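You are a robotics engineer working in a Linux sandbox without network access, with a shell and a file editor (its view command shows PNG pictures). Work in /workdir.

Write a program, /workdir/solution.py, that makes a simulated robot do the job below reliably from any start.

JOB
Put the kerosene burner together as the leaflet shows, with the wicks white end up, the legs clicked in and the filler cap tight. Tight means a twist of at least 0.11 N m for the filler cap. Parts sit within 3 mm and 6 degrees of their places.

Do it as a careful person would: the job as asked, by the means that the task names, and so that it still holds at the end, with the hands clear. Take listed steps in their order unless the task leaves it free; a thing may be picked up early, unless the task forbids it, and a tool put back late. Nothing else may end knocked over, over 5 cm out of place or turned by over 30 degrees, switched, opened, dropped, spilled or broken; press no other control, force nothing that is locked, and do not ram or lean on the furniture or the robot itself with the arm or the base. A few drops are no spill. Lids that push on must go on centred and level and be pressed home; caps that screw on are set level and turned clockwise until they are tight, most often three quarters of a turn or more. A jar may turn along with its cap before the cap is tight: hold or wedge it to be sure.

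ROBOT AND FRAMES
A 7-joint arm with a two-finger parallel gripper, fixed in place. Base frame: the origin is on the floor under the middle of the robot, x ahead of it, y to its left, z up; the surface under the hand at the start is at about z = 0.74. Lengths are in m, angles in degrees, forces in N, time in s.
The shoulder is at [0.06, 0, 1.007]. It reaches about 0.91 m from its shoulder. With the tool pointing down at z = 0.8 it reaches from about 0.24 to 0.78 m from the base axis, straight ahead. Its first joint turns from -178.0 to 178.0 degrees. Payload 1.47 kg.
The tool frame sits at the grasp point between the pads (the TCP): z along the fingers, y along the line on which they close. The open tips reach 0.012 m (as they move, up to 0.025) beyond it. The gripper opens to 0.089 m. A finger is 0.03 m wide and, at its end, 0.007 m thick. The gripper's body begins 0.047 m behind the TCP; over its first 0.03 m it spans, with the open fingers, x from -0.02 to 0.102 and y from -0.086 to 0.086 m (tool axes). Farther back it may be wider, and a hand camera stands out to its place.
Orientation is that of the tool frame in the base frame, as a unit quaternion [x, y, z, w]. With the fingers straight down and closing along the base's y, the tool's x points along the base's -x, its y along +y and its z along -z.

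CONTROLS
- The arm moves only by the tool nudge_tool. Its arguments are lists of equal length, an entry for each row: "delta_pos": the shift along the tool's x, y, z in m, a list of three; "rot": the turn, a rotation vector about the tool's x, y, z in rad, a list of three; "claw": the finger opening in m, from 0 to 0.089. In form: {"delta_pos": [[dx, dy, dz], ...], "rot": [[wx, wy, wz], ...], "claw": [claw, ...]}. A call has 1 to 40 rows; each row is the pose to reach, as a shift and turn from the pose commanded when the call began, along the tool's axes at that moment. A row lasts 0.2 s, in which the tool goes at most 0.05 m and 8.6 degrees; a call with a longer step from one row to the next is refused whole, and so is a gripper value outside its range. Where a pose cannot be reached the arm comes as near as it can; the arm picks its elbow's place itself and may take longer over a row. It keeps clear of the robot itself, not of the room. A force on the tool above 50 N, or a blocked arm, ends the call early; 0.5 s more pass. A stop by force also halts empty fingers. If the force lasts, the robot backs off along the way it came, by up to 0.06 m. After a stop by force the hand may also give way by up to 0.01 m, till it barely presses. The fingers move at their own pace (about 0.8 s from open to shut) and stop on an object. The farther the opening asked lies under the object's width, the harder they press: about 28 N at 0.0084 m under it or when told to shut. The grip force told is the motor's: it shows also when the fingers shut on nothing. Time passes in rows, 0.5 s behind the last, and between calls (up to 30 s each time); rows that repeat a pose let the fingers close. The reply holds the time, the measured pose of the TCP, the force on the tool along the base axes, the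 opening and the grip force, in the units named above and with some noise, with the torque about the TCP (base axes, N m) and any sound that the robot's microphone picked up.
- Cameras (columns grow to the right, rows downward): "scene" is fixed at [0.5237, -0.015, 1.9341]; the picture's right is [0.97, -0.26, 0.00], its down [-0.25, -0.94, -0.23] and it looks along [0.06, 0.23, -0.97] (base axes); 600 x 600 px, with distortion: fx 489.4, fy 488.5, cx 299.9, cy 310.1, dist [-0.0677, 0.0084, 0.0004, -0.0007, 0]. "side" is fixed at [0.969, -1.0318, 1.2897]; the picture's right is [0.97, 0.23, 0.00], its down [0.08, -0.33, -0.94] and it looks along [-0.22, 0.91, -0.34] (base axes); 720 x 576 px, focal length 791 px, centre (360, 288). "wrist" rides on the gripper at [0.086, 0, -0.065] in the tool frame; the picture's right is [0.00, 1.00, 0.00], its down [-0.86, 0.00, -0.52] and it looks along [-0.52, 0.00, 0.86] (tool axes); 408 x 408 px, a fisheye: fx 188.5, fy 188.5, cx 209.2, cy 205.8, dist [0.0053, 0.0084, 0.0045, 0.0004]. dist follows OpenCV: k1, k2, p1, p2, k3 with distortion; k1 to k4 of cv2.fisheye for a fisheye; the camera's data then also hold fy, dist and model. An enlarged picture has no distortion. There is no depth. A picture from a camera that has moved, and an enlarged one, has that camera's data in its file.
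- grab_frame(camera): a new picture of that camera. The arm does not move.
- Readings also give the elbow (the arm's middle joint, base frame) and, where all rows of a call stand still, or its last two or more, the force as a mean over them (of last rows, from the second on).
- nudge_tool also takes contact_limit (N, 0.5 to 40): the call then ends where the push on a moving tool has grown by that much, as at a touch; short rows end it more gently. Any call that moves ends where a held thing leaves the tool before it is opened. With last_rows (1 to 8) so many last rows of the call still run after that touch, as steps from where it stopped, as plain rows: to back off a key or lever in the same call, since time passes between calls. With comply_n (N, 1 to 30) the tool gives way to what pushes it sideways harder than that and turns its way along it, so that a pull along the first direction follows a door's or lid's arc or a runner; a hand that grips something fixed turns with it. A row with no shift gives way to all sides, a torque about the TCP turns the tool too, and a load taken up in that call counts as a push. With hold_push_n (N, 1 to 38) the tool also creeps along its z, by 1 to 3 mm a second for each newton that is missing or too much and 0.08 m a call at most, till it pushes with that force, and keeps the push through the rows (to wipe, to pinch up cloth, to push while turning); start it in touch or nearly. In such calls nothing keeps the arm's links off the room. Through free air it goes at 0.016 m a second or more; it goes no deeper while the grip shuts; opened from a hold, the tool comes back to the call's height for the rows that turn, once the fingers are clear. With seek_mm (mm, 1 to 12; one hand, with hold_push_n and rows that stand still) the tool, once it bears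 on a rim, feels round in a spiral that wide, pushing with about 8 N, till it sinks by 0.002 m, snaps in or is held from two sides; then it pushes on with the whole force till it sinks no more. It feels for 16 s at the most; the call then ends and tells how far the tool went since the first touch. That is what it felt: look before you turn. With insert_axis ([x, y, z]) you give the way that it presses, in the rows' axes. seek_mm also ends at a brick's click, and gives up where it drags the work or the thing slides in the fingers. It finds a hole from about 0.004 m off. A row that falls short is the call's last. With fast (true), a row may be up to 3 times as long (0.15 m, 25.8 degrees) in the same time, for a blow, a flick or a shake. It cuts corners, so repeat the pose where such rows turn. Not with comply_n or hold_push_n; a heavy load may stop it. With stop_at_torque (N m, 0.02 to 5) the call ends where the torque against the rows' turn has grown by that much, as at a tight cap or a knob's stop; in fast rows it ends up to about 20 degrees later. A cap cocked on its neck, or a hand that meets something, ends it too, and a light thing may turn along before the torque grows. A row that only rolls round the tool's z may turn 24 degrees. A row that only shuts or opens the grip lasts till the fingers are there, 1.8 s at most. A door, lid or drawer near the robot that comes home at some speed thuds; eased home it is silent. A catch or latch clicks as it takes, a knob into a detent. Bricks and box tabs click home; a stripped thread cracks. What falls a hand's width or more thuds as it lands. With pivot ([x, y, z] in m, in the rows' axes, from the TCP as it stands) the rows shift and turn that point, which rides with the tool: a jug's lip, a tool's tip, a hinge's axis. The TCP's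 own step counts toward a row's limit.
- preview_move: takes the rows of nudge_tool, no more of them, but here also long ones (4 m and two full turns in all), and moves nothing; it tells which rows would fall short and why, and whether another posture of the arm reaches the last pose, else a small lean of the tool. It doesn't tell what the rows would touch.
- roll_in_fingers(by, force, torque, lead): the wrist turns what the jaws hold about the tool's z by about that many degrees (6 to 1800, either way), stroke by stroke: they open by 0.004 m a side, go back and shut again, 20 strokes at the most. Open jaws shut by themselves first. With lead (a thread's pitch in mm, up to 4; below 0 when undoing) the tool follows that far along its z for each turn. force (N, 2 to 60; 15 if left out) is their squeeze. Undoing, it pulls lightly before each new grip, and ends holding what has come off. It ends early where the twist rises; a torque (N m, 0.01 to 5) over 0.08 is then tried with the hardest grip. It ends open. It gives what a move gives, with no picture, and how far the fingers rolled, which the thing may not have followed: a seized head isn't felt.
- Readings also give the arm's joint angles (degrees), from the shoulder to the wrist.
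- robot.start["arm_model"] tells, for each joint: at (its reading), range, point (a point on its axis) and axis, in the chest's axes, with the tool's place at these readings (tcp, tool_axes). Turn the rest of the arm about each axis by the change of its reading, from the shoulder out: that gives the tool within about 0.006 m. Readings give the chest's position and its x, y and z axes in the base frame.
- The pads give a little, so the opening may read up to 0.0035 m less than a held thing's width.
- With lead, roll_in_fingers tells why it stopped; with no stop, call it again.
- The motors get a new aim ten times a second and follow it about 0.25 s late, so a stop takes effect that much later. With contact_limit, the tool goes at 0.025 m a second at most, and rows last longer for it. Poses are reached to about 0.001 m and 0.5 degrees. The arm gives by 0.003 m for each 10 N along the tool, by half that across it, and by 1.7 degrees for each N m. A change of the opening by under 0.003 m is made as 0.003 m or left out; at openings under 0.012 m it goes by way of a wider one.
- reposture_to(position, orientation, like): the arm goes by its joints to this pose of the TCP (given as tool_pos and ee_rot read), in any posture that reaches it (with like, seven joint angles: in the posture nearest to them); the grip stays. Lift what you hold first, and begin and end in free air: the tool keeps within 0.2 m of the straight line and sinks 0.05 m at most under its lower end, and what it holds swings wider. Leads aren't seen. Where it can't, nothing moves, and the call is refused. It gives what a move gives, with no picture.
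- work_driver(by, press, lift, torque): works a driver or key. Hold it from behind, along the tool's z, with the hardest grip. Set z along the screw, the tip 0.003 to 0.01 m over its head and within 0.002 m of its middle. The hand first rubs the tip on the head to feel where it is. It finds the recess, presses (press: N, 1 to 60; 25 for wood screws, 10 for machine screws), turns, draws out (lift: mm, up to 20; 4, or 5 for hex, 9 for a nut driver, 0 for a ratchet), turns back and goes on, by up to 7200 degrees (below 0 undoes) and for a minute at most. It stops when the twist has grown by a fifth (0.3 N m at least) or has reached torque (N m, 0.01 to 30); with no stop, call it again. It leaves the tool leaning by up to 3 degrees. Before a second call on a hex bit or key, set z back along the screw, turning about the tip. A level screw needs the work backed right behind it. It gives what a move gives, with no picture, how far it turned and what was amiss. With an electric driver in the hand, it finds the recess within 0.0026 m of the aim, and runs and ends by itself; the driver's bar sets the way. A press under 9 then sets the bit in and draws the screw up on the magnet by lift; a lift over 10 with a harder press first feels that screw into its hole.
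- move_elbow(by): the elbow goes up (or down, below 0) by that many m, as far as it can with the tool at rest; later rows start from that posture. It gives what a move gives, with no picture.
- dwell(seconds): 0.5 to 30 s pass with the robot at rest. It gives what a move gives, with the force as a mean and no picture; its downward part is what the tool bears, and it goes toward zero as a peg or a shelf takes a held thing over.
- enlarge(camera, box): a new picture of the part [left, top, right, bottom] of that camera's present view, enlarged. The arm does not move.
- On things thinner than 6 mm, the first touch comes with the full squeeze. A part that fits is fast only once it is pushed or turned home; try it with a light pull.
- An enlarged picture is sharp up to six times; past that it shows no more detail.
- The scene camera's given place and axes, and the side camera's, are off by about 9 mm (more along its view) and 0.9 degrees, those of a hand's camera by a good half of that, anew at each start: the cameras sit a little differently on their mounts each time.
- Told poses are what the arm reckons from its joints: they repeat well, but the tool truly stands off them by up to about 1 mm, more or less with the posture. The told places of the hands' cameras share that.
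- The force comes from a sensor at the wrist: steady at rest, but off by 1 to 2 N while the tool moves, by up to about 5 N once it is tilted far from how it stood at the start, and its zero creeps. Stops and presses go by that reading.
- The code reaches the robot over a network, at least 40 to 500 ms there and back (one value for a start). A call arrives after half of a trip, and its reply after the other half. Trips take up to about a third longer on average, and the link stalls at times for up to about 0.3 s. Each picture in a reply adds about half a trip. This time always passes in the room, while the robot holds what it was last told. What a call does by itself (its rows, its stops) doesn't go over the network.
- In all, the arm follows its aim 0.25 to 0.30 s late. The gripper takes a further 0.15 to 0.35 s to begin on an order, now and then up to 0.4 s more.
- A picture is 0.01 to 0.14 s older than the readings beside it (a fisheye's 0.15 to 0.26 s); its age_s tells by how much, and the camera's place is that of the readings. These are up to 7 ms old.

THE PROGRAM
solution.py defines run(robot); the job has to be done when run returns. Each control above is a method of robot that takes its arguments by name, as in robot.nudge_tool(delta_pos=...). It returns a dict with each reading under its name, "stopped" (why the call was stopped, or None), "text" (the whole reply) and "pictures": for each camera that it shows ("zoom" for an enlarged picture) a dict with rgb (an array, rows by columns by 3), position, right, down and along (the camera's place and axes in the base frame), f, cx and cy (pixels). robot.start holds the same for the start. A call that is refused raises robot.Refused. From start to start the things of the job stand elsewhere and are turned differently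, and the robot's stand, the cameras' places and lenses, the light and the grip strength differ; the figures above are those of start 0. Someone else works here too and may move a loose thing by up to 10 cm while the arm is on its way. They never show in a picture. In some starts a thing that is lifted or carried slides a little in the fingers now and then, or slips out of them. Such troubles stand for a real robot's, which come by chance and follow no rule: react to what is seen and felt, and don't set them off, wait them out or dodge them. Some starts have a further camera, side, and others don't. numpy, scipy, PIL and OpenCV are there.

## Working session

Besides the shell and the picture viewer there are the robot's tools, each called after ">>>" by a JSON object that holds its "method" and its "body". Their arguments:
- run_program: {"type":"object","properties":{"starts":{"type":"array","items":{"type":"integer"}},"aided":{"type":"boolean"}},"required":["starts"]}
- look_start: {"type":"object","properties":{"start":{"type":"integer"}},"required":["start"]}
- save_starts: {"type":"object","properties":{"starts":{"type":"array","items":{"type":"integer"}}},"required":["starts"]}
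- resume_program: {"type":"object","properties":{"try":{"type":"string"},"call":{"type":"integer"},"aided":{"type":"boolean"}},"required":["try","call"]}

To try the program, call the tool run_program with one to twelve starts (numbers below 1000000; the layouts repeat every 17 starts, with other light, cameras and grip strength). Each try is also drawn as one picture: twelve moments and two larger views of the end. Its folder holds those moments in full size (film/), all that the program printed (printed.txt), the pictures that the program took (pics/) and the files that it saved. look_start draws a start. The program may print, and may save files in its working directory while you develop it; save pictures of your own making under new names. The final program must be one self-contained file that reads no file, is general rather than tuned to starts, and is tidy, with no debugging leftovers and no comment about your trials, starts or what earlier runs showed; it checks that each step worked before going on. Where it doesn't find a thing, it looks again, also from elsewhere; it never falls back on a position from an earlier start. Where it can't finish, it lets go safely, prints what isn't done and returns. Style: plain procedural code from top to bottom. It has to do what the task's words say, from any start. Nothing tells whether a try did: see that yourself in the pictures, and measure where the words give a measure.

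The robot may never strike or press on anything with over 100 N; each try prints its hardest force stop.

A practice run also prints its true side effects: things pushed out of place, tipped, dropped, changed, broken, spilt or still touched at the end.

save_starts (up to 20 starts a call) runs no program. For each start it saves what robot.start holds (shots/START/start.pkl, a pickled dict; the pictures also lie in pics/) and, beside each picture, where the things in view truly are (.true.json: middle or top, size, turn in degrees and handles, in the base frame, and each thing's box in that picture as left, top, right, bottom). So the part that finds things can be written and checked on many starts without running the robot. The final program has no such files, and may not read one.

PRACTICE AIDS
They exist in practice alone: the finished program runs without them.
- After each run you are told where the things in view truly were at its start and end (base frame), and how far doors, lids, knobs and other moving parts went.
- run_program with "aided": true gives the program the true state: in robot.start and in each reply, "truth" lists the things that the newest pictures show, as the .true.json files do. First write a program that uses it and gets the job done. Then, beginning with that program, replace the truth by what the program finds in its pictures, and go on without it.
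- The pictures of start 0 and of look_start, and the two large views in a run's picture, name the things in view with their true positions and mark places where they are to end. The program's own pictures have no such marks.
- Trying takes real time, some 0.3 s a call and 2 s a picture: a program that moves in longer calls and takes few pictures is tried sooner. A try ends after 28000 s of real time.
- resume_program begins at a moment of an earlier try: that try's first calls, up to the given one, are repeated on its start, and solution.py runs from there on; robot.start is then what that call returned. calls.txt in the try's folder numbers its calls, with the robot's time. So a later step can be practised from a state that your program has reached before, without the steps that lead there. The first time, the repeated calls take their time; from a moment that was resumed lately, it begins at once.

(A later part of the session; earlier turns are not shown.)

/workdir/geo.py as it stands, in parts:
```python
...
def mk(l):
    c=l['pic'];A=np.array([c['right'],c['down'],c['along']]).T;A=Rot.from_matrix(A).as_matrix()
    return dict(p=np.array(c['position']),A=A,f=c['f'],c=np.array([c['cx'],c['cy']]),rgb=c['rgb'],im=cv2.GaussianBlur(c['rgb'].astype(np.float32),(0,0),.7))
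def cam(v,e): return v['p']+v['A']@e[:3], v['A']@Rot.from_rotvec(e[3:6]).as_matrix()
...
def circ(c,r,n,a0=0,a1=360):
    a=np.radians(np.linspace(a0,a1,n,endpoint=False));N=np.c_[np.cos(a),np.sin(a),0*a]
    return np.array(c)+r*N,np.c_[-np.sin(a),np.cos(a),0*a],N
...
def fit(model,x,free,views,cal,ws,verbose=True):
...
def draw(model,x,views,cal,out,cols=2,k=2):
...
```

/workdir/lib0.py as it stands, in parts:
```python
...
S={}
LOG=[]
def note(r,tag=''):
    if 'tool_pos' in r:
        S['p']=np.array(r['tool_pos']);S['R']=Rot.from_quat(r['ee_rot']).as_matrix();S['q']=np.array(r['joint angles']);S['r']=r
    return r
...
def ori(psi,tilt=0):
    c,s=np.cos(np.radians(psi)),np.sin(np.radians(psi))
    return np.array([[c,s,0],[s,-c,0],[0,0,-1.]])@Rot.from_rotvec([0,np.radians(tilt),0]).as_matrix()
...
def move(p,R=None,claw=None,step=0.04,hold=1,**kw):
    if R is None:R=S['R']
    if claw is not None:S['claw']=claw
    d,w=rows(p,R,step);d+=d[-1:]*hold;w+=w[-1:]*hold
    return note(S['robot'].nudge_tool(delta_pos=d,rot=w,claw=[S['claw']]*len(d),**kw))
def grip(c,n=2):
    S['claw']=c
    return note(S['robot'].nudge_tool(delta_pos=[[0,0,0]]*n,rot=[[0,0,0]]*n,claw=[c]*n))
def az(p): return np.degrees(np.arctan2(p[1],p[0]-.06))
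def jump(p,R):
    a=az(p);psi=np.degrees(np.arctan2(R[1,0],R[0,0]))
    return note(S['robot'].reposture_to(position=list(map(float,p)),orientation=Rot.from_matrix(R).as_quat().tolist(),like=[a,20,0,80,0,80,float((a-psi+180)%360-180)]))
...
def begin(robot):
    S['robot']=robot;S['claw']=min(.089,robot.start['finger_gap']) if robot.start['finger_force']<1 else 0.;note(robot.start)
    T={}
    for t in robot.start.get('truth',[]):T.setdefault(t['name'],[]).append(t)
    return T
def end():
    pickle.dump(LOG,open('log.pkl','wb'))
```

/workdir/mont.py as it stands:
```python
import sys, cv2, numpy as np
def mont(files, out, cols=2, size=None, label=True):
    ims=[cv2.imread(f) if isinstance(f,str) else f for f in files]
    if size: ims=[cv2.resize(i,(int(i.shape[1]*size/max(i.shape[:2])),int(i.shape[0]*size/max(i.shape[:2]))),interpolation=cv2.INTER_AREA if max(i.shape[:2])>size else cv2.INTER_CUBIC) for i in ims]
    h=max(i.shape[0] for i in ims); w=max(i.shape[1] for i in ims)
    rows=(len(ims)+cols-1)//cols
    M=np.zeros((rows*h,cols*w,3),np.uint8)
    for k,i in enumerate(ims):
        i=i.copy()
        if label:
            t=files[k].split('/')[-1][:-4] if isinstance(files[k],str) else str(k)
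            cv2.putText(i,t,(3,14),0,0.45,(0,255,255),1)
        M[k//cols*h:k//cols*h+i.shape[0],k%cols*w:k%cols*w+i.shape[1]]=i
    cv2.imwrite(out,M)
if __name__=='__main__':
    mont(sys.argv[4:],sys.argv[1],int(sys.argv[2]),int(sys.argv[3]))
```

View /workdir/v/a.png

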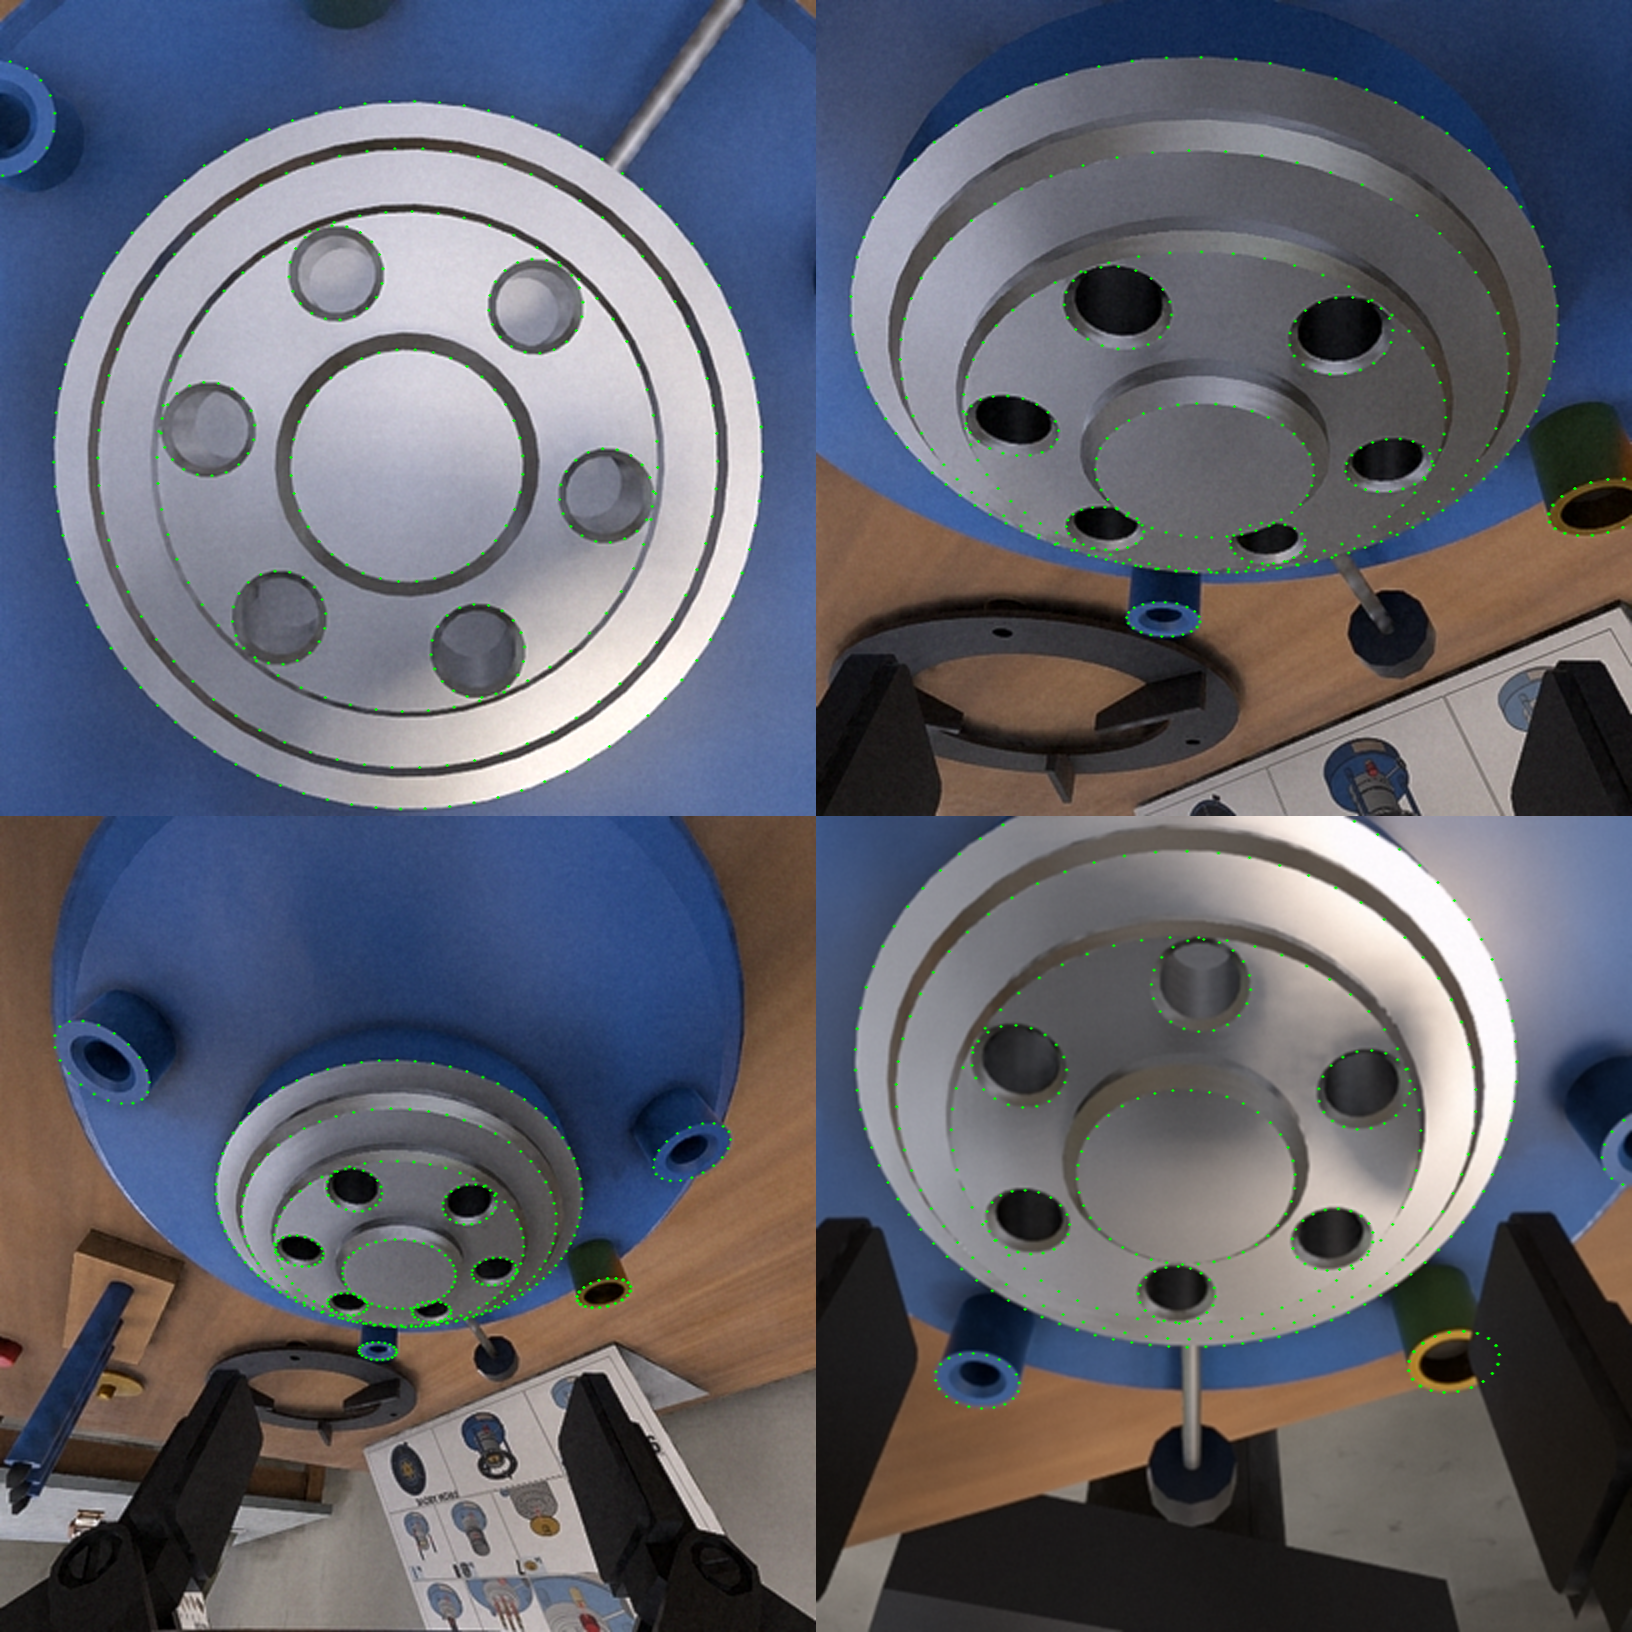

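```bash
cd /workdir; cat > g4.py <<'E'
from geo import *
L7=pickle.load(open('runs/004_start7/log.pkl','rb'));V=[mk(l) for l in L7]
X=pickle.load(open('x2.pkl','rb'));e=np.array([X[f'e7{k}'] for k in range(6)]);cal=lambda x,v:e
def side(v,c,r,z0,z1,n=12):
    p=cam(v,e)[0];d=p[:2]-c[:2];D=np.linalg.norm(d);a=np.arctan2(d[1],d[0]);out=[]
    for s in(1,-1):
        b=a+s*np.arccos(min(1,r/D));z=np.linspace(z0,z1,n);out.append(np.c_[np.full(n,c[0]+r*np.cos(b)),np.full(n,c[1]+r*np.sin(b)),z])
    return np.concatenate(out),np.tile([0,0,1.],(2*n,1)),np.ones(2*n,bool)
def ci(v,c,z,r,n=40,mode='all'):
    P,T,N=circ([c[0],c[1],z],r,n);f=((cam(v,e)[0]-P)*N).sum(1)
    return P,T,{'all':f==f,'near':f>0,'far':f<0}[mode]
def line(a,b,n=12):
    a,b=np.array(a),np.array(b);return a+np.linspace(.05,.95,n)[:,None]*(b-a),np.tile((b-a)/np.linalg.norm(b-a),(n,1)),np.ones(n,bool)
def cat(C):return tuple(np.concatenate([c[i] for c in C]) for i in range(3))
ims=[]
def go(name,model,x,idx,ws=(8,5,3,2,2),fixed=()):
    x=fit(model,x,['x','y'],[V[i] for i in idx],cal,ws[:2],False)
    x=fit(model,x,[k for k in x if k not in fixed],[V[i] for i in idx],cal,ws[1:],False);print(name,{k:round(float(v),4) for k,v in x.items()})
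    draw(model,x,[V[i] for i in idx[-2:]],cal,f'v/t_{name}.png',2,1.3);ims.append(f'v/t_{name}.png')
c=lambda x:np.array([x['x'],x['y']])
go('cap',lambda x,v:cat([ci(v,c(x),x['zt'],x['rt'],40,'far'),ci(v,c(x),x['zc'],x['r'],40,'near'),ci(v,c(x),x['z0'],x['r'],40,'near')]),dict(x=.564,y=-.009,zt=.756,rt=.014,zc=.755,r=.015,z0=.74),[12,13,14])
go('spr',lambda x,v:cat([ci(v,c(x),x['zd'],x['rd'],60),ci(v,c(x),x['zt'],x['rt'],20),side(v,c(x),x['rk'],.754,.760,6),ci(v,c(x),x['zk'],x['rk'],30,'near')]),dict(x=.646,y=.037,zd=.748,rd=.031,zt=.7635,rt=.0055,rk=.007,zk=.751),[15,16])
def ring(x,v):
    C=[ci(v,c(x),x['z'],x['ro'],90),ci(v,c(x),x['z'],x['ri'],60)]
    for k in range(3):
        a=x['a']+np.radians(90+120*k);C.append(ci(v,c(x)+x['rh']*np.array([np.cos(a),np.sin(a)]),x['z'],x['h'],14))
        a+=np.pi/3;d=np.array([np.cos(a),np.sin(a),0]);n=np.array([-d[1],d[0],0]);o=np.r_[c(x),x['zf']]
        for s in(1,-1):C.append(line(o+d*x['f0']+n*s*x['w'],o+d*x['f1']+n*s*x['w']))
        for f in('f0','f1'):C.append(line(o+d*x[f]+n*x['w']*.7,o+d*x[f]-n*x['w']*.7,4))
    return cat(C)
go('ring',ring,dict(x=.713,y=.237,z=.75,ro=.112,ri=.074,a=np.radians(-41),rh=.097,h=.005,zf=.772,f0=.045,f1=.11,w=.003),[17,18,19])
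go('leg',lambda x,v:cat([ci(v,c(x),x['zs'],x['r'],30,'near'),ci(v,c(x),x['zt'],x['rt'],10),side(v,c(x),x['r'],.77,.86,20),side(v,c(x),x['rp'],.8725,.875,4),ci(v,c(x),x['z0'],x['r'],30,'near')]),dict(x=.5195,y=.1555,zs=.869,r=.0075,zt=.881,rt=.0013,rp=.0038,z0=.76),[20,22,24,21,23,25])
go('wick',lambda x,v:cat([ci(v,c(x),x['zs'],x['r'],30,'near'),ci(v,c(x),x['zt'],x['rt'],20),side(v,c(x),x['r'],.766,.786,20),side(v,c(x),x['rp'],.792,.795,4),ci(v,c(x),x['z0'],x['r'],30,'near')]),dict(x=.2195,y=.541,zs=.789,r=.006,zt=.799,rt=.0037,rp=.005,z0=.762),[26,28,27,29])
tube=lambda x,v:cat([ci(v,c(x),x['zt'],x['ro'],70),ci(v,c(x),x['zt'],x['ri'],70),ci(v,c(x),x['z0'],x['ro'],40,'near')])
go('inner',tube,dict(x=.033,y=.518,zt=.81,ro=.026,ri=.0243,z0=.74),[30,31],(5,3,2,1.5,1.5))
go('outer',tube,dict(x=.345,y=.64,zt=.816,ro=.0485,ri=.0468,z0=.74),[32,33],(5,3,2,1.5,1.5))
go('jacket',tube,dict(x=.087,y=.666,zt=.836,ro=.06,ri=.0585,z0=.74),[34,35],(5,3,2,1.5,1.5))
mont(ims,'v/a.png',2,None,False)
E
python3 g4.py
```

```text
cap {'x': 0.5638, 'y': -0.0093, 'zt': 0.7562, 'rt': 0.014, 'zc': 0.7553, 'r': 0.015, 'z0': 0.7398}
spr {'x': 0.6455, 'y': 0.0364, 'zd': 0.7485, 'rd': 0.031, 'zt': 0.7631, 'rt': 0.0055, 'rk': 0.007, 'zk': 0.7505}
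ring {'x': 0.714, 'y': 0.236, 'z': 0.7521, 'ro': 0.1117, 'ri': 0.0736, 'a': -0.7227, 'rh': 0.0969, 'h': 0.0045, 'zf': 0.7718, 'f0': 0.0423, 'f1': 0.1074, 'w': 0.0029}
leg {'x': 0.5194, 'y': 0.1547, 'zs': 0.8693, 'r': 0.0074, 'zt': 0.8809, 'rt': 0.001, 'rp': 0.0039, 'z0': 0.7593}
wick {'x': 0.2195, 'y': 0.5409, 'zs': 0.7899, 'r': 0.0059, 'zt': 0.7989, 'rt': 0.004, 'rp': 0.0052, 'z0': 0.7592}
inner {'x': 0.0332, 'y': 0.5174, 'zt': 0.81, 'ro': 0.0254, 'ri': 0.0241, 'z0': 0.7401}
outer {'x': 0.3454, 'y': 0.6393, 'zt': 0.8159, 'ro': 0.047, 'ri': 0.0458, 'z0': 0.7394}
jacket {'x': 0.0882, 'y': 0.6652, 'zt': 0.8359, 'ro': 0.0593, 'ri': 0.0584, 'z0': 0.7391}
```

View /workdir/v/a.png

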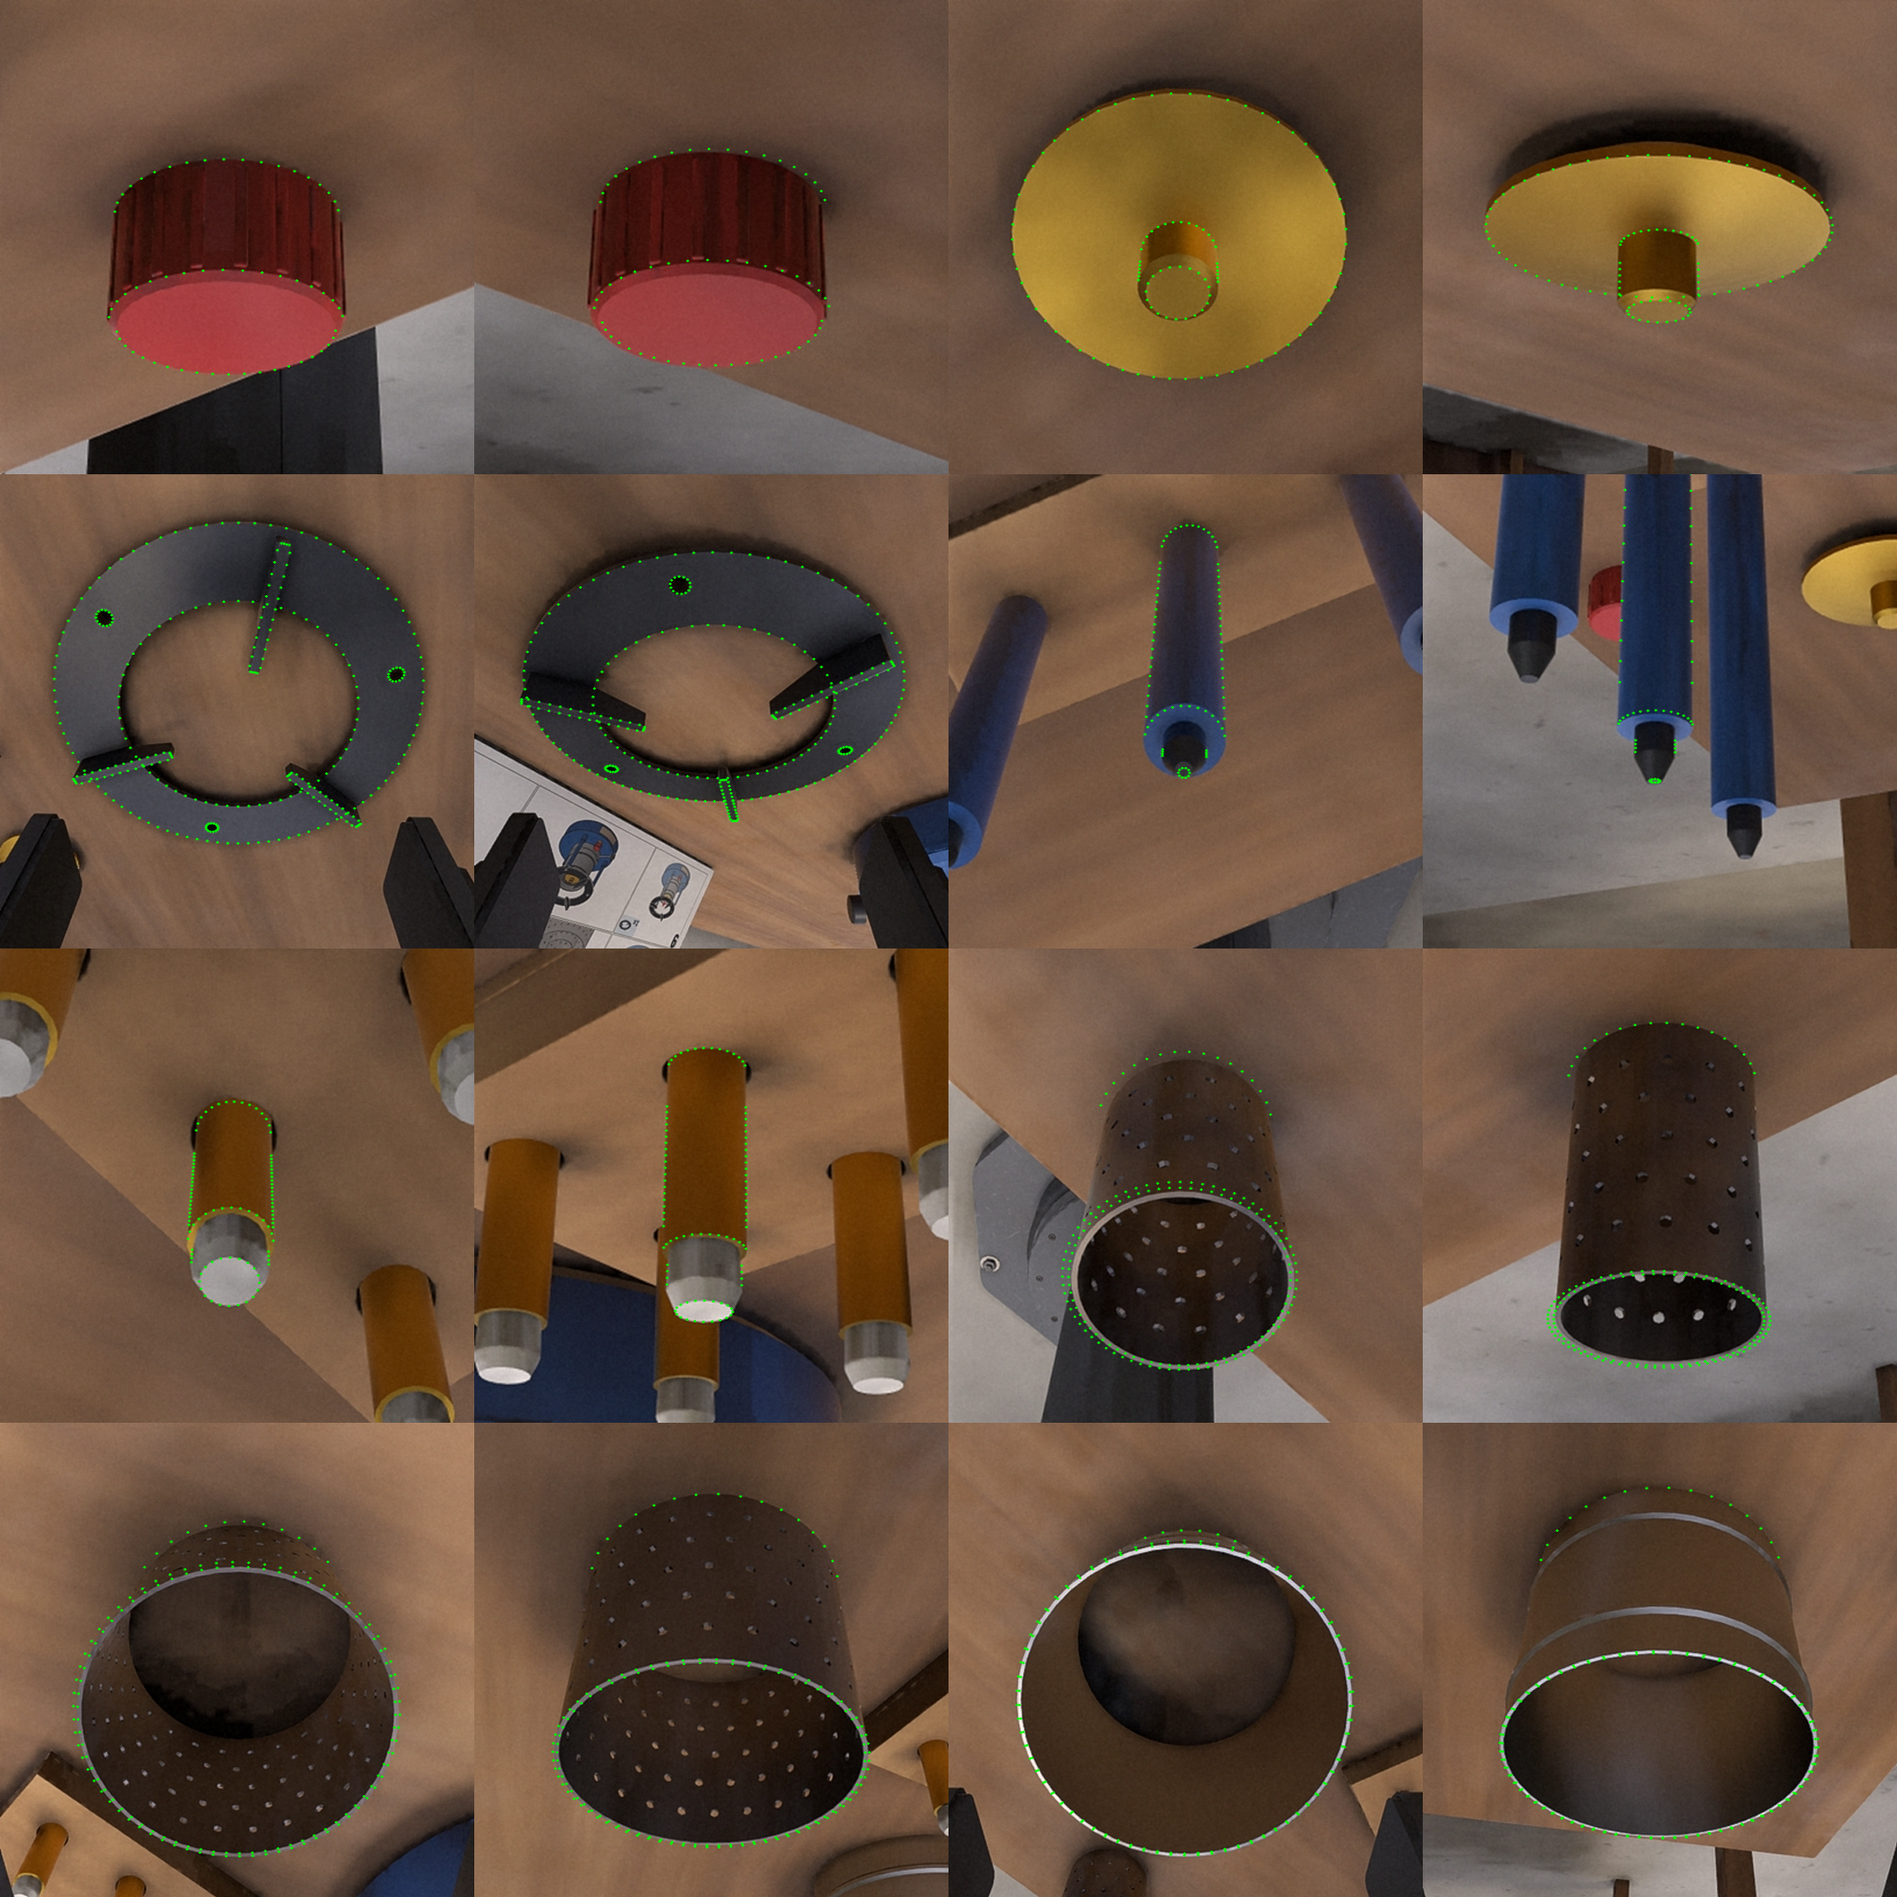

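```bash
cd /workdir; sed -i 's/ro=.026,ri=.0243/ro=.024,ri=.0225/; s/ro=.0485,ri=.0468/ro=.0465,ri=.045/; s/ro=.06,ri=.0585/ro=.059,ri=.0575/' g4.py; python3 g4.py | tail -3
cat > e3.py <<'E'
def ext(g): return .012+np.sqrt(.055**2-(g/2-.009)**2)-.042
def say(tag,r):
    extra=[l for l in r['text'].split('\n') if not l.startswith(('time_s','tool_pos','ee_rot','wrist_force','torque:','finger_','joint','elbow','chest'))]
    print(tag,f"t{r['time_s']} p{r['tool_pos']} F{r['wrist_force']} T{r['torque']} gap{r['finger_gap']} gf{r['finger_force']} stop={r['stopped']}",extra);return r
def fine(p,R,n=2):
    for k in range(n+1):
        move(p,R,hold=1)
        e=(S['p']-p)*1e3;w=np.degrees(Rot.from_matrix(R.T@S['R']).as_rotvec())
        print('   err',e.round(2),w.round(2),end='')
        if abs(e).max()<.25 and abs(w).max()<.15:break
    print()
def travel(p,R,z):
    move([*S['p'][:2],max(z,S['p'][2])]);move([p[0],p[1],z],R);fine(np.array(p),R)
def truth(name):
    r=S['robot'].grab_frame(camera='wrist')
    print('   truth',[(t['centre'],t['yaw'],t['tilt'],t['foot_top_z']) for t in r.get('truth',[]) if t['name'] in name])
def pick(name,p,psi,w,opening,z=.95,tilt=0):
    R=ori(psi,tilt);p=np.array(p);S['claw']=opening
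    travel(p+[0,0,.03],R,z);zoom(S['p']+[0,0,-.04],.05,name+' pre');say(name+' down',move(p,R,step=.005,contact_limit=5));say(name+' grip',grip(0));say(name+' dwell',S['robot'].dwell(seconds=.5))
    zoom(S['p']+[0,0,-.04],.06,name+' held0')
    say(name+' lift',move(p+[0,0,.04],R,step=.01));say(name+' dwell',S['robot'].dwell(seconds=.5))
def put(name,p,psi,depth,z=.97,limit=4,tilt=0):
    R=ori(psi,tilt);p=np.array(p)
    travel(p+[0,0,.006],R,z);zoom(S['p']+[0,0,-.04],.06,name+' hover');print(name,'nominal touch z',p[2])
    say(name+' put',move(p-[0,0,depth],R,step=.003,contact_limit=limit));say(name+' dwell',S['robot'].dwell(seconds=.5))
def run(robot):
    T=begin(robot)
    def at(n,k=0):return np.array(T[n][k]['centre'][:2])+[.0005,-.0008]
    C=np.array([.4133,.4008]);Y=np.degrees(2.2632);a0=az(C)
    def pol(r,a):return C+r*np.array([np.cos(np.radians(a+Y)),np.sin(np.radians(a+Y))])
    def near(psi,per=180):return a0+(psi-a0+per/2)%per-per/2
    side=robot.start['pictures']['side'];h=np.degrees(np.arctan2(side['along'][1],side['along'][0]))
    P=np.array([.42,.3,.98]);jump(P,ori(a0))
    for psi,g in[(h,.089),(h,.012),(h-90,.012)]:
        move(P,ori(psi),claw=g,hold=5);X=np.array([side['right'],side['down'],side['along']])@(P+[0,0,.09]-side['position']);u=X[:2]/X[2]*side['f']+[side['cx'],side['cy']]
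        hh=.16/X[2]*side['f']
        r=robot.enlarge(camera='side',box=[int(u[0]-hh*1.25),max(0,int(u[1]-hh)),int(u[0]+hh*1.25),int(u[1]+hh)]);LOG.append(dict(tag='hand',pic=r['pictures']['zoom'],p=S['p'],R=S['R']))
    pick('cap',[.5638,-.0093,.744+ext(.03)],0,.03,.05)
    n=pol(.095,-73);put('cap',[*n,.818+.004+ext(.03)],near(Y-73),.015);zoom([*n,.82],.04,'cap on')
    say('roll',note(robot.roll_in_fingers(by=720,force=20,torque=.18,lead=3)));S['claw']=S['r']['finger_gap']
    zoom([*n,.82],.04,'cap done');truth(['filler cap','kerosene tank'])
    for k in range(6):
        w=at('wick tube',k);tip=.778
        pick('wick',[*w,tip+ext(.012)],25,.012,.024)
        put('wick',[*pol(.0345,60*k),.83+tip-.744+ext(.012)],near(Y+60*k),.035)
        say('open',grip(.022));move(S['p']+[0,0,.04],step=.01)
    truth(['wick tube','kerosene tank']);zoom([*C,.85],.07,'wicks')
    pick('inner',[.033,.5174,.792+ext(.048)],93,.048,.07)
    put('inner',[*C,.837+.052+ext(.048)],a0,.012,z=1.0);say('open',grip(.062));move(S['p']+[0,0,.04],step=.01)
    o=np.array([.3454,.6393]);b=az(o)+90;d=np.array([np.sin(np.radians(b)),-np.cos(np.radians(b))])
    pick('outer',[*(o-.0457*d),.801+ext(0)],b,.0015,.02)
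    b=a0+90;d=np.array([np.sin(np.radians(b)),-np.cos(np.radians(b))])
    put('outer',[*(C-.0457*d),.830+.061+ext(0)],b,.012,z=1.02);say('open',grip(.012));move(S['p']+[0,0,.04],step=.01)
    truth(['inner flame tube','outer flame tube','kerosene tank']);zoom([*C,.88],.08,'tubes')
    pick('spreader',[.6455,.0364,.752+ext(.014)],4,.014,.03,z=.97)
    put('spreader',[*C,.900+.012+ext(.014)],a0,.012);say('open',grip(.026));move(S['p']+[0,0,.04],step=.01)
    o=np.array([.0882,.6652]);b=az(o)+90;d=np.array([np.sin(np.radians(b)),-np.cos(np.radians(b))])
    pick('jacket',[*(o-.0582*d),.824+ext(0)],b,.0015,.02,z=.97)
    b=a0+90;d=np.array([np.sin(np.radians(b)),-np.cos(np.radians(b))])
    put('jacket',[*(C-.0582*d),.824+.084+ext(0)],b,.012,z=1.04);say('open',grip(.012));move(S['p']+[0,0,.04],step=.01)
    truth(['flame spreader','burner jacket','kerosene tank']);zoom([*C,.88],.1,'jacket')
    for k in range(3):
        w=at('burner leg',k);tip=.842
        pick('leg',[*w,tip+ext(.015)],43,.015,.03,z=1.0)
        put('leg',[*pol(.097,90+120*k),.815+tip-.746+ext(.015)],near(Y+90+120*k),.022,z=1.08,limit=30)
        say('back',move(S['p']+[0,0,.01],step=.002,contact_limit=3))
        say('open',grip(.028));move(S['p']+[0,0,.05],step=.01)
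    truth(['burner leg','kerosene tank'])
    o=np.array([.714,.236]);ya=np.degrees(-.7227);b=ya+150+120
    d=np.array([np.cos(np.radians(b)),np.sin(np.radians(b))])
    pick('ring',[*(o+.06*d),.756+ext(.006)],b-180,.006,.025,z=1.0)
    zoom([*o,.79],.13,'ring held');truth(['pot ring'])
    b=near(Y+150+180,120);d=-np.array([np.cos(np.radians(b)),np.sin(np.radians(b))])
    put('ring',[*(C+.06*d),.937+.016+ext(.006)],b,.02,z=1.02,limit=6);zoom([*C,.93],.13,'ring on');say('open',grip(.025));move(S['p']+[0,0,.05],step=.01)
    truth(['pot ring','kerosene tank']);zoom([*C,.93],.13,'end')
    end()
E
cat lib0.py e3.py > solution.py
```

```text
inner {'x': 0.0342, 'y': 0.517, 'zt': 0.8098, 'ro': 0.0239, 'ri': 0.0228, 'z0': 0.7396}
outer {'x': 0.3454, 'y': 0.6385, 'zt': 0.8159, 'ro': 0.0464, 'ri': 0.0451, 'z0': 0.7392}
jacket {'x': 0.0881, 'y': 0.6647, 'zt': 0.8365, 'ro': 0.0589, 'ri': 0.0576, 'z0': 0.7388}
```

>>> {"method": "run_program", "body": {"starts": [7], "aided": true}}

```text
start 7: the program ran to its end; ended at 553 s after 352 calls; force stops 0; side effects: ks wick2 on the floor; ks leg0 on the floor; picture: runs/005_start7/film.png
truly, at the start (base frame, m): kerosene tank middle [0.415, 0.405, 0.788], turned 130.0 degrees; wick tube middle [0.201, 0.58, 0.771], turned -65.0 degrees; wick tube middle [0.219, 0.542, 0.771], turned -65.0 degrees; wick tube middle [0.236, 0.504, 0.771], turned -65.0 degrees; wick tube middle [0.239, 0.598, 0.771], turned -65.0 degrees; wick tube middle [0.257, 0.56, 0.771], turned -65.0 degrees; wick tube middle [0.274, 0.522, 0.771], turned -65.0 degrees; inner flame tube middle [0.033, 0.518, 0.775], turned -25.0 degrees; outer flame tube middle [0.345, 0.64, 0.778], turned -33.0 degrees; burner jacket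 middle [0.087, 0.666, 0.788], turned 8.0 degrees; flame spreader middle [0.645, 0.037, 0.752], turned 64.0 degrees; pot ring middle [0.713, 0.237, 0.756], turned -41.0 degrees; burner leg middle [0.485, 0.192, 0.813], turned -47.0 degrees; burner leg middle [0.519, 0.156, 0.813], turned -47.0 degrees; burner leg middle [0.553, 0.119, 0.813], turned -47.0 degrees; filler cap middle [0.563, -0.009, 0.748], turned 32.0 degrees
truly, at the end (base frame, m): kerosene tank middle [0.415, 0.399, 0.788], turned 129.0 degrees; wick tube middle [0.389, 0.424, 0.834], turned 40.0 degrees; wick tube middle [0.376, 0.391, 0.834], turned -72.0 degrees; wick tube middle [-0.214, -1.693, 0.006], turned 147.0 degrees; wick tube middle [0.434, 0.368, 0.834], turned 31.0 degrees; wick tube middle [0.446, 0.401, 0.834], turned -77.0 degrees; wick tube middle [0.404, 0.421, 0.839], turned 121.0 degrees; inner flame tube middle [0.117, 0.509, 0.775], turned -17.0 degrees; outer flame tube middle [0.412, 0.397, 0.862], turned -50.0 degrees; burner jacket middle [0.412, 0.397, 0.866], turned -33.0 degrees; flame spreader middle [0.411, 0.394, 0.852], turned 117.0 degrees; pot ring middle [0.419, 0.365, 0.891], turned 10.0 degrees; burner leg middle [0.32, 0.588, 0.008], turned 161.0 degrees; burner leg middle [0.535, 0.22, 0.748], turned -110.0 degrees; burner leg middle [0.397, 0.492, 0.87], turned 6.0 degrees; filler cap middle [0.465, 0.474, 0.814], turned 91.0 degrees
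, 0.07, -0.01] gap0.0148 gf26.9 stop=None ['mean force: [0.38, -0.36, -0.55]']
   err [ 1.   -0.32  1.02] [-0.15 -0.18 -0.14]   err [-0.1   0.28 -0.28] [ 0.24  0.1  -0.14]   err [-0.3   0.28  0.52] [-0.15 -0.18  0.34]
leg nominal touch z 0.9359795416495991
leg put t509.1 p[0.3968, 0.4988, 0.9233] F[-2.0, -2.0, 13.1] T[-0.12, 0.34, -0.02] gap0.0152 gf27.0 stop=None []
leg dwell t510.3 p[0.3968, 0.4988, 0.9232] F[-2.0, -1.9, 12.9] T[-0.11, 0.33, -0.02] gap0.0152 gf27.1 stop=None ['mean force: [-2.12, -1.96, 13.0]']
back t512.4 p[0.3966, 0.4968, 0.924] F[-0.7, 0.4, 0.6] T[0.13, 0.23, -0.01] gap0.0148 gf26.9 stop=None []
open t514.1 p[0.3975, 0.4966, 0.9238] F[0.5, -0.1, 0.2] T[0.01, 0.07, -0.01] gap0.0276 gf0.0 stop=None ['mean force: [0.01, 0.08, 0.28]']
   truth [([0.415, 0.399, 0.788], 129.0, 0, [0.74, 0.837]), ([0.32, 0.588, 0.008], 161.0, 90, [0.0, 0.015]), ([0.535, 0.22, 0.748], -110.0, 90, [0.74, 0.755]), ([0.397, 0.492, 0.87], -1.0, 0, [0.802, 0.937])]
   err [-0.62 -0.3   0.13] [ 0.36  0.04 -0.08]   err [ 0.78 -1.1  -0.67] [-0.37 -0.29 -0.08]   err [-0.82  0.4   0.43] [-0.2   0.16 -0.08]
ring down t529.4 p[0.6744, 0.1911, 0.7808] F[0.5, -0.1, 0.2] T[0.01, 0.08, 0.0] gap0.0248 gf0.2 stop=None []
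ring grip t531.1 p[0.6743, 0.191, 0.7808] F[0.4, 0.6, 0.3] T[-0.16, -0.04, 0.04] gap0.006 gf26.4 stop=None ['mean force: [-0.03, 0.06, 0.39]']
ring dwell t532.3 p[0.6743, 0.191, 0.7808] F[0.6, 0.0, 0.5] T[-0.08, 0.06, 0.0] gap0.006 gf26.6 stop=None ['mean force: [-0.11, -0.22, 0.95]']
ring lift t534.3 p[0.6751, 0.1909, 0.821] F[0.0, -0.1, -2.4] T[-0.1, 0.1, -0.01] gap0.006 gf26.2 stop=None []
ring dwell t535.4 p[0.675, 0.1908, 0.8207] F[0.1, -0.2, -2.4] T[-0.08, 0.11, -0.01] gap0.006 gf27.0 stop=None ['mean force: [0.03, -0.22, -2.42]']
   truth [([0.715, 0.236, 0.795], -42.0, 0, [0.779, 0.812])]
   err [-0.28 -0.15  0.13] [-0.01  0.16 -0.31]   err [1.02 0.45 0.43] [ 0.09 -0.07  0.18]   err [-0.08 -0.25 -0.07] [-0.1   0.24 -0.31]
ring nominal touch z 0.9776717477313467
ring put t546.8 p[0.4231, 0.342, 0.9585] F[0.5, -0.4, 0.8] T[0.28, 0.11, 0.0] gap0.006 gf26.1 stop=None []
ring dwell t547.9 p[0.4232, 0.342, 0.9586] F[0.4, -0.4, 0.6] T[0.26, 0.11, -0.01] gap0.006 gf27.1 stop=None ['mean force: [0.39, -0.44, 0.68]']
open t550.1 p[0.423, 0.3419, 0.9575] F[0.5, -0.2, 0.2] T[0.01, 0.08, -0.01] gap0.0248 gf0.1 stop=None ['mean force: [0.47, -0.34, 0.53]']
   truth [([0.415, 0.399, 0.788], 129.0, 0, [0.74, 0.837]), ([0.419, 0.365, 0.891], 10.0, 54, [0.789, 0.992])]
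```

```bash
cd /workdir; f=runs/005_start7/printed.txt; wc $f; head -48 $f | cut -c1-330
```

```text
  175  3823 24857 runs/005_start7/printed.txt
   err [-0.3  -0.4  -0.77] [-0.23 -0.23  0.  ]   err [-0.2   0.    0.93] [0.34 0.   0.  ]   err [-0.1   0.3   0.13] [-0.23  0.34  0.  ]
cap down t23.6 p[0.5642, -0.0095, 0.7685] F[0.3, 0.4, 0.2] T[-0.06, 0.04, -0.01] gap0.0501 gf0.0 stop=None []
cap grip t25.2 p[0.5642, -0.0095, 0.7685] F[0.1, 0.4, 0.1] T[-0.06, 0.01, 0.0] gap0.0304 gf27.1 stop=None ['mean force: [0.24, 0.36, 0.08]']
cap dwell t26.4 p[0.5642, -0.0095, 0.7685] F[0.2, 0.3, 0.1] T[-0.05, 0.03, 0.0] gap0.0304 gf27.2 stop=None ['mean force: [0.23, 0.34, 0.08]']
cap lift t28.6 p[0.5637, -0.0096, 0.8089] F[0.1, 0.5, 0.0] T[-0.07, 0.02, -0.01] gap0.0304 gf27.0 stop=None []
cap dwell t29.7 p[0.5637, -0.0096, 0.8088] F[0.2, 0.5, 0.1] T[-0.07, 0.02, 0.0] gap0.0304 gf27.1 stop=None ['mean force: [0.12, 0.45, 0.06]']
   err [ 0.5  -0.78 -0.67] [-0.2  -0.11 -0.05]   err [0.   0.72 0.53] [-0.2  -0.11 -0.05]   err [ 0.8  -0.78 -0.77] [-0.01  0.26 -0.15]
cap nominal touch z 0.8466717477313466
cap put t43.1 p[0.4647, 0.4818, 0.8398] F[0.0, 3.0, 0.4] T[0.01, -0.02, -0.01] gap0.0304 gf27.7 stop=stopped in row 7: the force on the tool changed by as much as was asked; the commanded pose now lies on the row's line, as far along as the tool got ["stopped in row 7: the force on the tool changed by as much as was asked; the c
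cap dwell t44.3 p[0.4646, 0.4818, 0.8398] F[-0.2, 2.8, 0.4] T[0.01, -0.1, -0.01] gap0.0304 gf26.7 stop=None ['mean force: [-0.22, 2.83, 0.43]']
roll t94.7 p[0.4659, 0.4764, 0.8346] F[0.6, 2.5, 1.1] T[0.02, -0.01, -0.03] gap0.0452 gf0.1 stop=the twist at the wrist rose to the torque asked for ['mean force: [0.67, 1.37, 0.12]', 'fingers rolled: 673.0', 'strokes: 6', 'stopped: the twist at the wrist rose to the torque asked for']
   truth [([0.415, 0.4, 0.788], 129.0, 0, [0.74, 0.837]), ([0.465, 0.476, 0.814], 92.0, 0, [0.806, 0.822])]
   err [ 0.2   0.3  -0.62] [-0.11 -0.02  0.18]   err [0.4  0.3  0.78] [0.   0.   0.18]   err [ 0.   -0.5  -0.32] [ 0.    0.   -0.29]
wick down t106.1 p[0.2007, 0.5792, 0.803] F[0.0, 0.2, 0.2] T[-0.02, -0.01, 0.0] gap0.0244 gf0.0 stop=None []
wick grip t107.8 p[0.2017, 0.5791, 0.8032] F[-0.2, 0.0, 0.4] T[-0.01, -0.04, -0.01] gap0.012 gf26.9 stop=None ['mean force: [-0.19, 0.06, 0.3]']
wick dwell t109.0 p[0.2016, 0.5791, 0.8033] F[-0.1, 0.1, 0.3] T[-0.02, -0.03, -0.01] gap0.012 gf27.0 stop=None ['mean force: [-0.23, 0.05, 0.33]']
wick lift t110.9 p[0.2005, 0.5801, 0.8433] F[0.2, -0.2, -0.1] T[0.02, 0.02, -0.01] gap0.012 gf26.9 stop=None []
wick dwell t112.0 p[0.2006, 0.58, 0.843] F[0.2, -0.1, -0.1] T[0.02, 0.02, 0.0] gap0.012 gf26.7 stop=None ['mean force: [0.17, -0.11, -0.09]']
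   err [ 0.42  0.04 -1.22] [ 0.35  0.21 -0.27]   err [-0.18  0.54  0.78] [ 0.01 -0.26  0.09]   err [-0.58 -0.66 -0.22] [-0.21  0.35  0.09]
wick nominal touch z 0.888918120870984
wick put t122.8 p[0.3907, 0.4266, 0.8882] F[-0.3, -0.5, 0.4] T[-0.06, 0.02, 0.0] gap0.012 gf26.9 stop=stopped in row 5: the force on the tool changed by as much as was asked; the commanded pose now lies on the row's line, as far along as the tool got ["stopped in row 5: the force on the tool changed by as much as was asked; the 
wick dwell t123.9 p[0.3908, 0.4269, 0.8886] F[-0.2, -0.2, 0.5] T[-0.05, 0.01, -0.01] gap0.012 gf27.4 stop=None ['mean force: [-0.28, -0.27, 0.35]']
open t125.5 p[0.3907, 0.4269, 0.8886] F[0.0, 0.1, 0.2] T[-0.02, 0.01, 0.0] gap0.0216 gf0.0 stop=None ['mean force: [-0.07, 0.1, 0.23]']
   err [-0.7   0.3  -0.32] [ 0.19 -0.31 -0.18]   err [ 0.3  -0.1  -0.12] [-0.14  0.09  0.29]   err [ 0.2  -0.1  -0.12] [-0.14  0.09 -0.18]
wick down t138.9 p[0.2192, 0.5417, 0.8033] F[0.1, 0.1, 0.1] T[-0.01, 0.0, 0.0] gap0.0248 gf0.1 stop=None []
wick grip t140.6 p[0.2191, 0.5416, 0.8034] F[0.2, 0.0, 0.1] T[0.01, 0.02, -0.01] gap0.012 gf26.9 stop=None ['mean force: [0.15, 0.03, 0.06]']
wick dwell t141.7 p[0.2191, 0.5416, 0.8034] F[0.1, 0.0, 0.0] T[-0.01, 0.01, 0.0] gap0.012 gf27.1 stop=None ['mean force: [0.15, 0.04, 0.09]']
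wick lift t143.6 p[0.2196, 0.5412, 0.8424] F[0.1, -0.1, 0.2] T[0.01, 0.01, 0.0] gap0.012 gf26.7 stop=None []
wick dwell t144.8 p[0.2196, 0.5412, 0.8422] F[0.1, 0.0, 0.2] T[0.0, 0.01, -0.01] gap0.012 gf27.3 stop=None ['mean force: [0.12, -0.01, 0.15]']
   err [ 0.11  0.3  -0.22] [-0.02  0.23  0.03]   err [ 0.21  0.3  -0.02] [-0.02  0.23  0.03]   err [-0.19 -0.8  -0.02] [-0.19 -0.48 -0.08]
wick nominal touch z 0.888918120870984
wick put t153.8 p[0.379, 0.3942, 0.8882] F[0.1, -0.6, 0.1] T[-0.01, 0.03, -0.01] gap0.012 gf26.9 stop=stopped in row 4: the force on the tool changed by as much as was asked; the commanded pose now lies on the row's line, as far along as the tool got ["stopped in row 4: the force on the tool changed by as much as was asked; the 
wick dwell t154.9 p[0.3791, 0.3944, 0.8885] F[0.1, -0.3, 0.0] T[0.01, 0.04, -0.01] gap0.012 gf26.8 stop=None ['mean force: [0.09, -0.42, 0.06]']
open t156.4 p[0.3791, 0.3944, 0.8885] F[0.3, 0.0, 0.1] T[0.01, 0.04, -0.01] gap0.0216 gf0.0 stop=None ['mean force: [0.2, -0.14, 0.05]']
   err [ 0.5   0.1  -0.62] [ 0.11  0.02 -0.07]   err [ 0.6   0.2  -0.12] [ 0.11  0.02 -0.07]   err [-0.7  -0.5   0.78] [ 0.11  0.02 -0.07]
wick down t167.4 p[0.2366, 0.5033, 0.8018] F[0.0, 0.0, 0.3] T[0.01, -0.01, 0.0] gap0.0248 gf0.1 stop=None []
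wick grip t168.9 p[0.2366, 0.5033, 0.802] F[0.0, 0.0, 0.3] T[0.01, -0.02, 0.0] gap0.012 gf26.6 stop=None ['mean force: [0.0, -0.01, 0.37]']
wick dwell t170.1 p[0.2366, 0.5033, 0.802] F[-0.1, 0.0, 0.4] T[0.01, -0.02, -0.01] gap0.012 gf26.8 stop=None ['mean force: [0.0, 0.03, 0.44]']
wick lift t172.2 p[0.2369, 0.5032, 0.8433] F[0.3, -0.1, 0.2] T[0.03, 0.04, -0.01] gap0.012 gf26.7 stop=None []
wick dwell t173.3 p[0.2369, 0.5033, 0.8433] F[0.4, -0.2, 0.2] T[0.02, 0.05, -0.01] gap0.012 gf27.5 stop=None ['mean force: [0.34, -0.19, 0.12]']
   err [ 0.29 -0.15 -0.42] [-0.19 -0.13 -0.12]   err [0.69 0.05 0.18] [-0.19 -0.13 -0.12]   err [-0.21  0.35  0.28] [ 0.32 -0.06  0.45]
wick nominal touch z 0.888918120870984
wick put t182.3 p[0.4009, 0.3688, 0.8881] F[0.2, -0.3, 0.5] T[0.04, 0.03, -0.01] gap0.012 gf26.9 stop=stopped in row 4: the force on the tool changed by as much as was asked; the commanded pose now lies on the row's line, as far along as the tool got ["stopped in row 4: the force on the tool changed by as much as was asked; the 
wick dwell t183.6 p[0.4009, 0.3689, 0.8881] F[0.1, -0.4, 0.2] T[0.05, 0.02, 0.0] gap0.012 gf27.3 stop=None ['mean force: [0.17, -0.38, 0.31]']
open t185.1 p[0.4009, 0.3689, 0.8881] F[0.2, -0.1, 0.2] T[0.02, 0.02, -0.01] gap0.0216 gf0.0 stop=None ['mean force: [0.19, -0.14, 0.15]']
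   err [ 0.2  -0.1   0.18] [0.09 0.14 0.18]   err [0.2  0.1  0.68] [-0.34 -0.07 -0.29]   err [ 0.1   0.1  -0.42] [ 0.5  -0.12  0.18]
wick down t196.5 p[0.2388, 0.5969, 0.8025] F[0.4, -0.2, 0.1] T[0.03, 0.05, 0.01] gap0.0248 gf0.1 stop=None []
wick grip t198.2 p[0.2387, 0.597, 0.8026] F[0.4, -0.2, 0.3] T[0.02, 0.05, 0.0] gap0.012 gf26.5 stop=None ['mean force: [0.4, -0.17, 0.24]']
```

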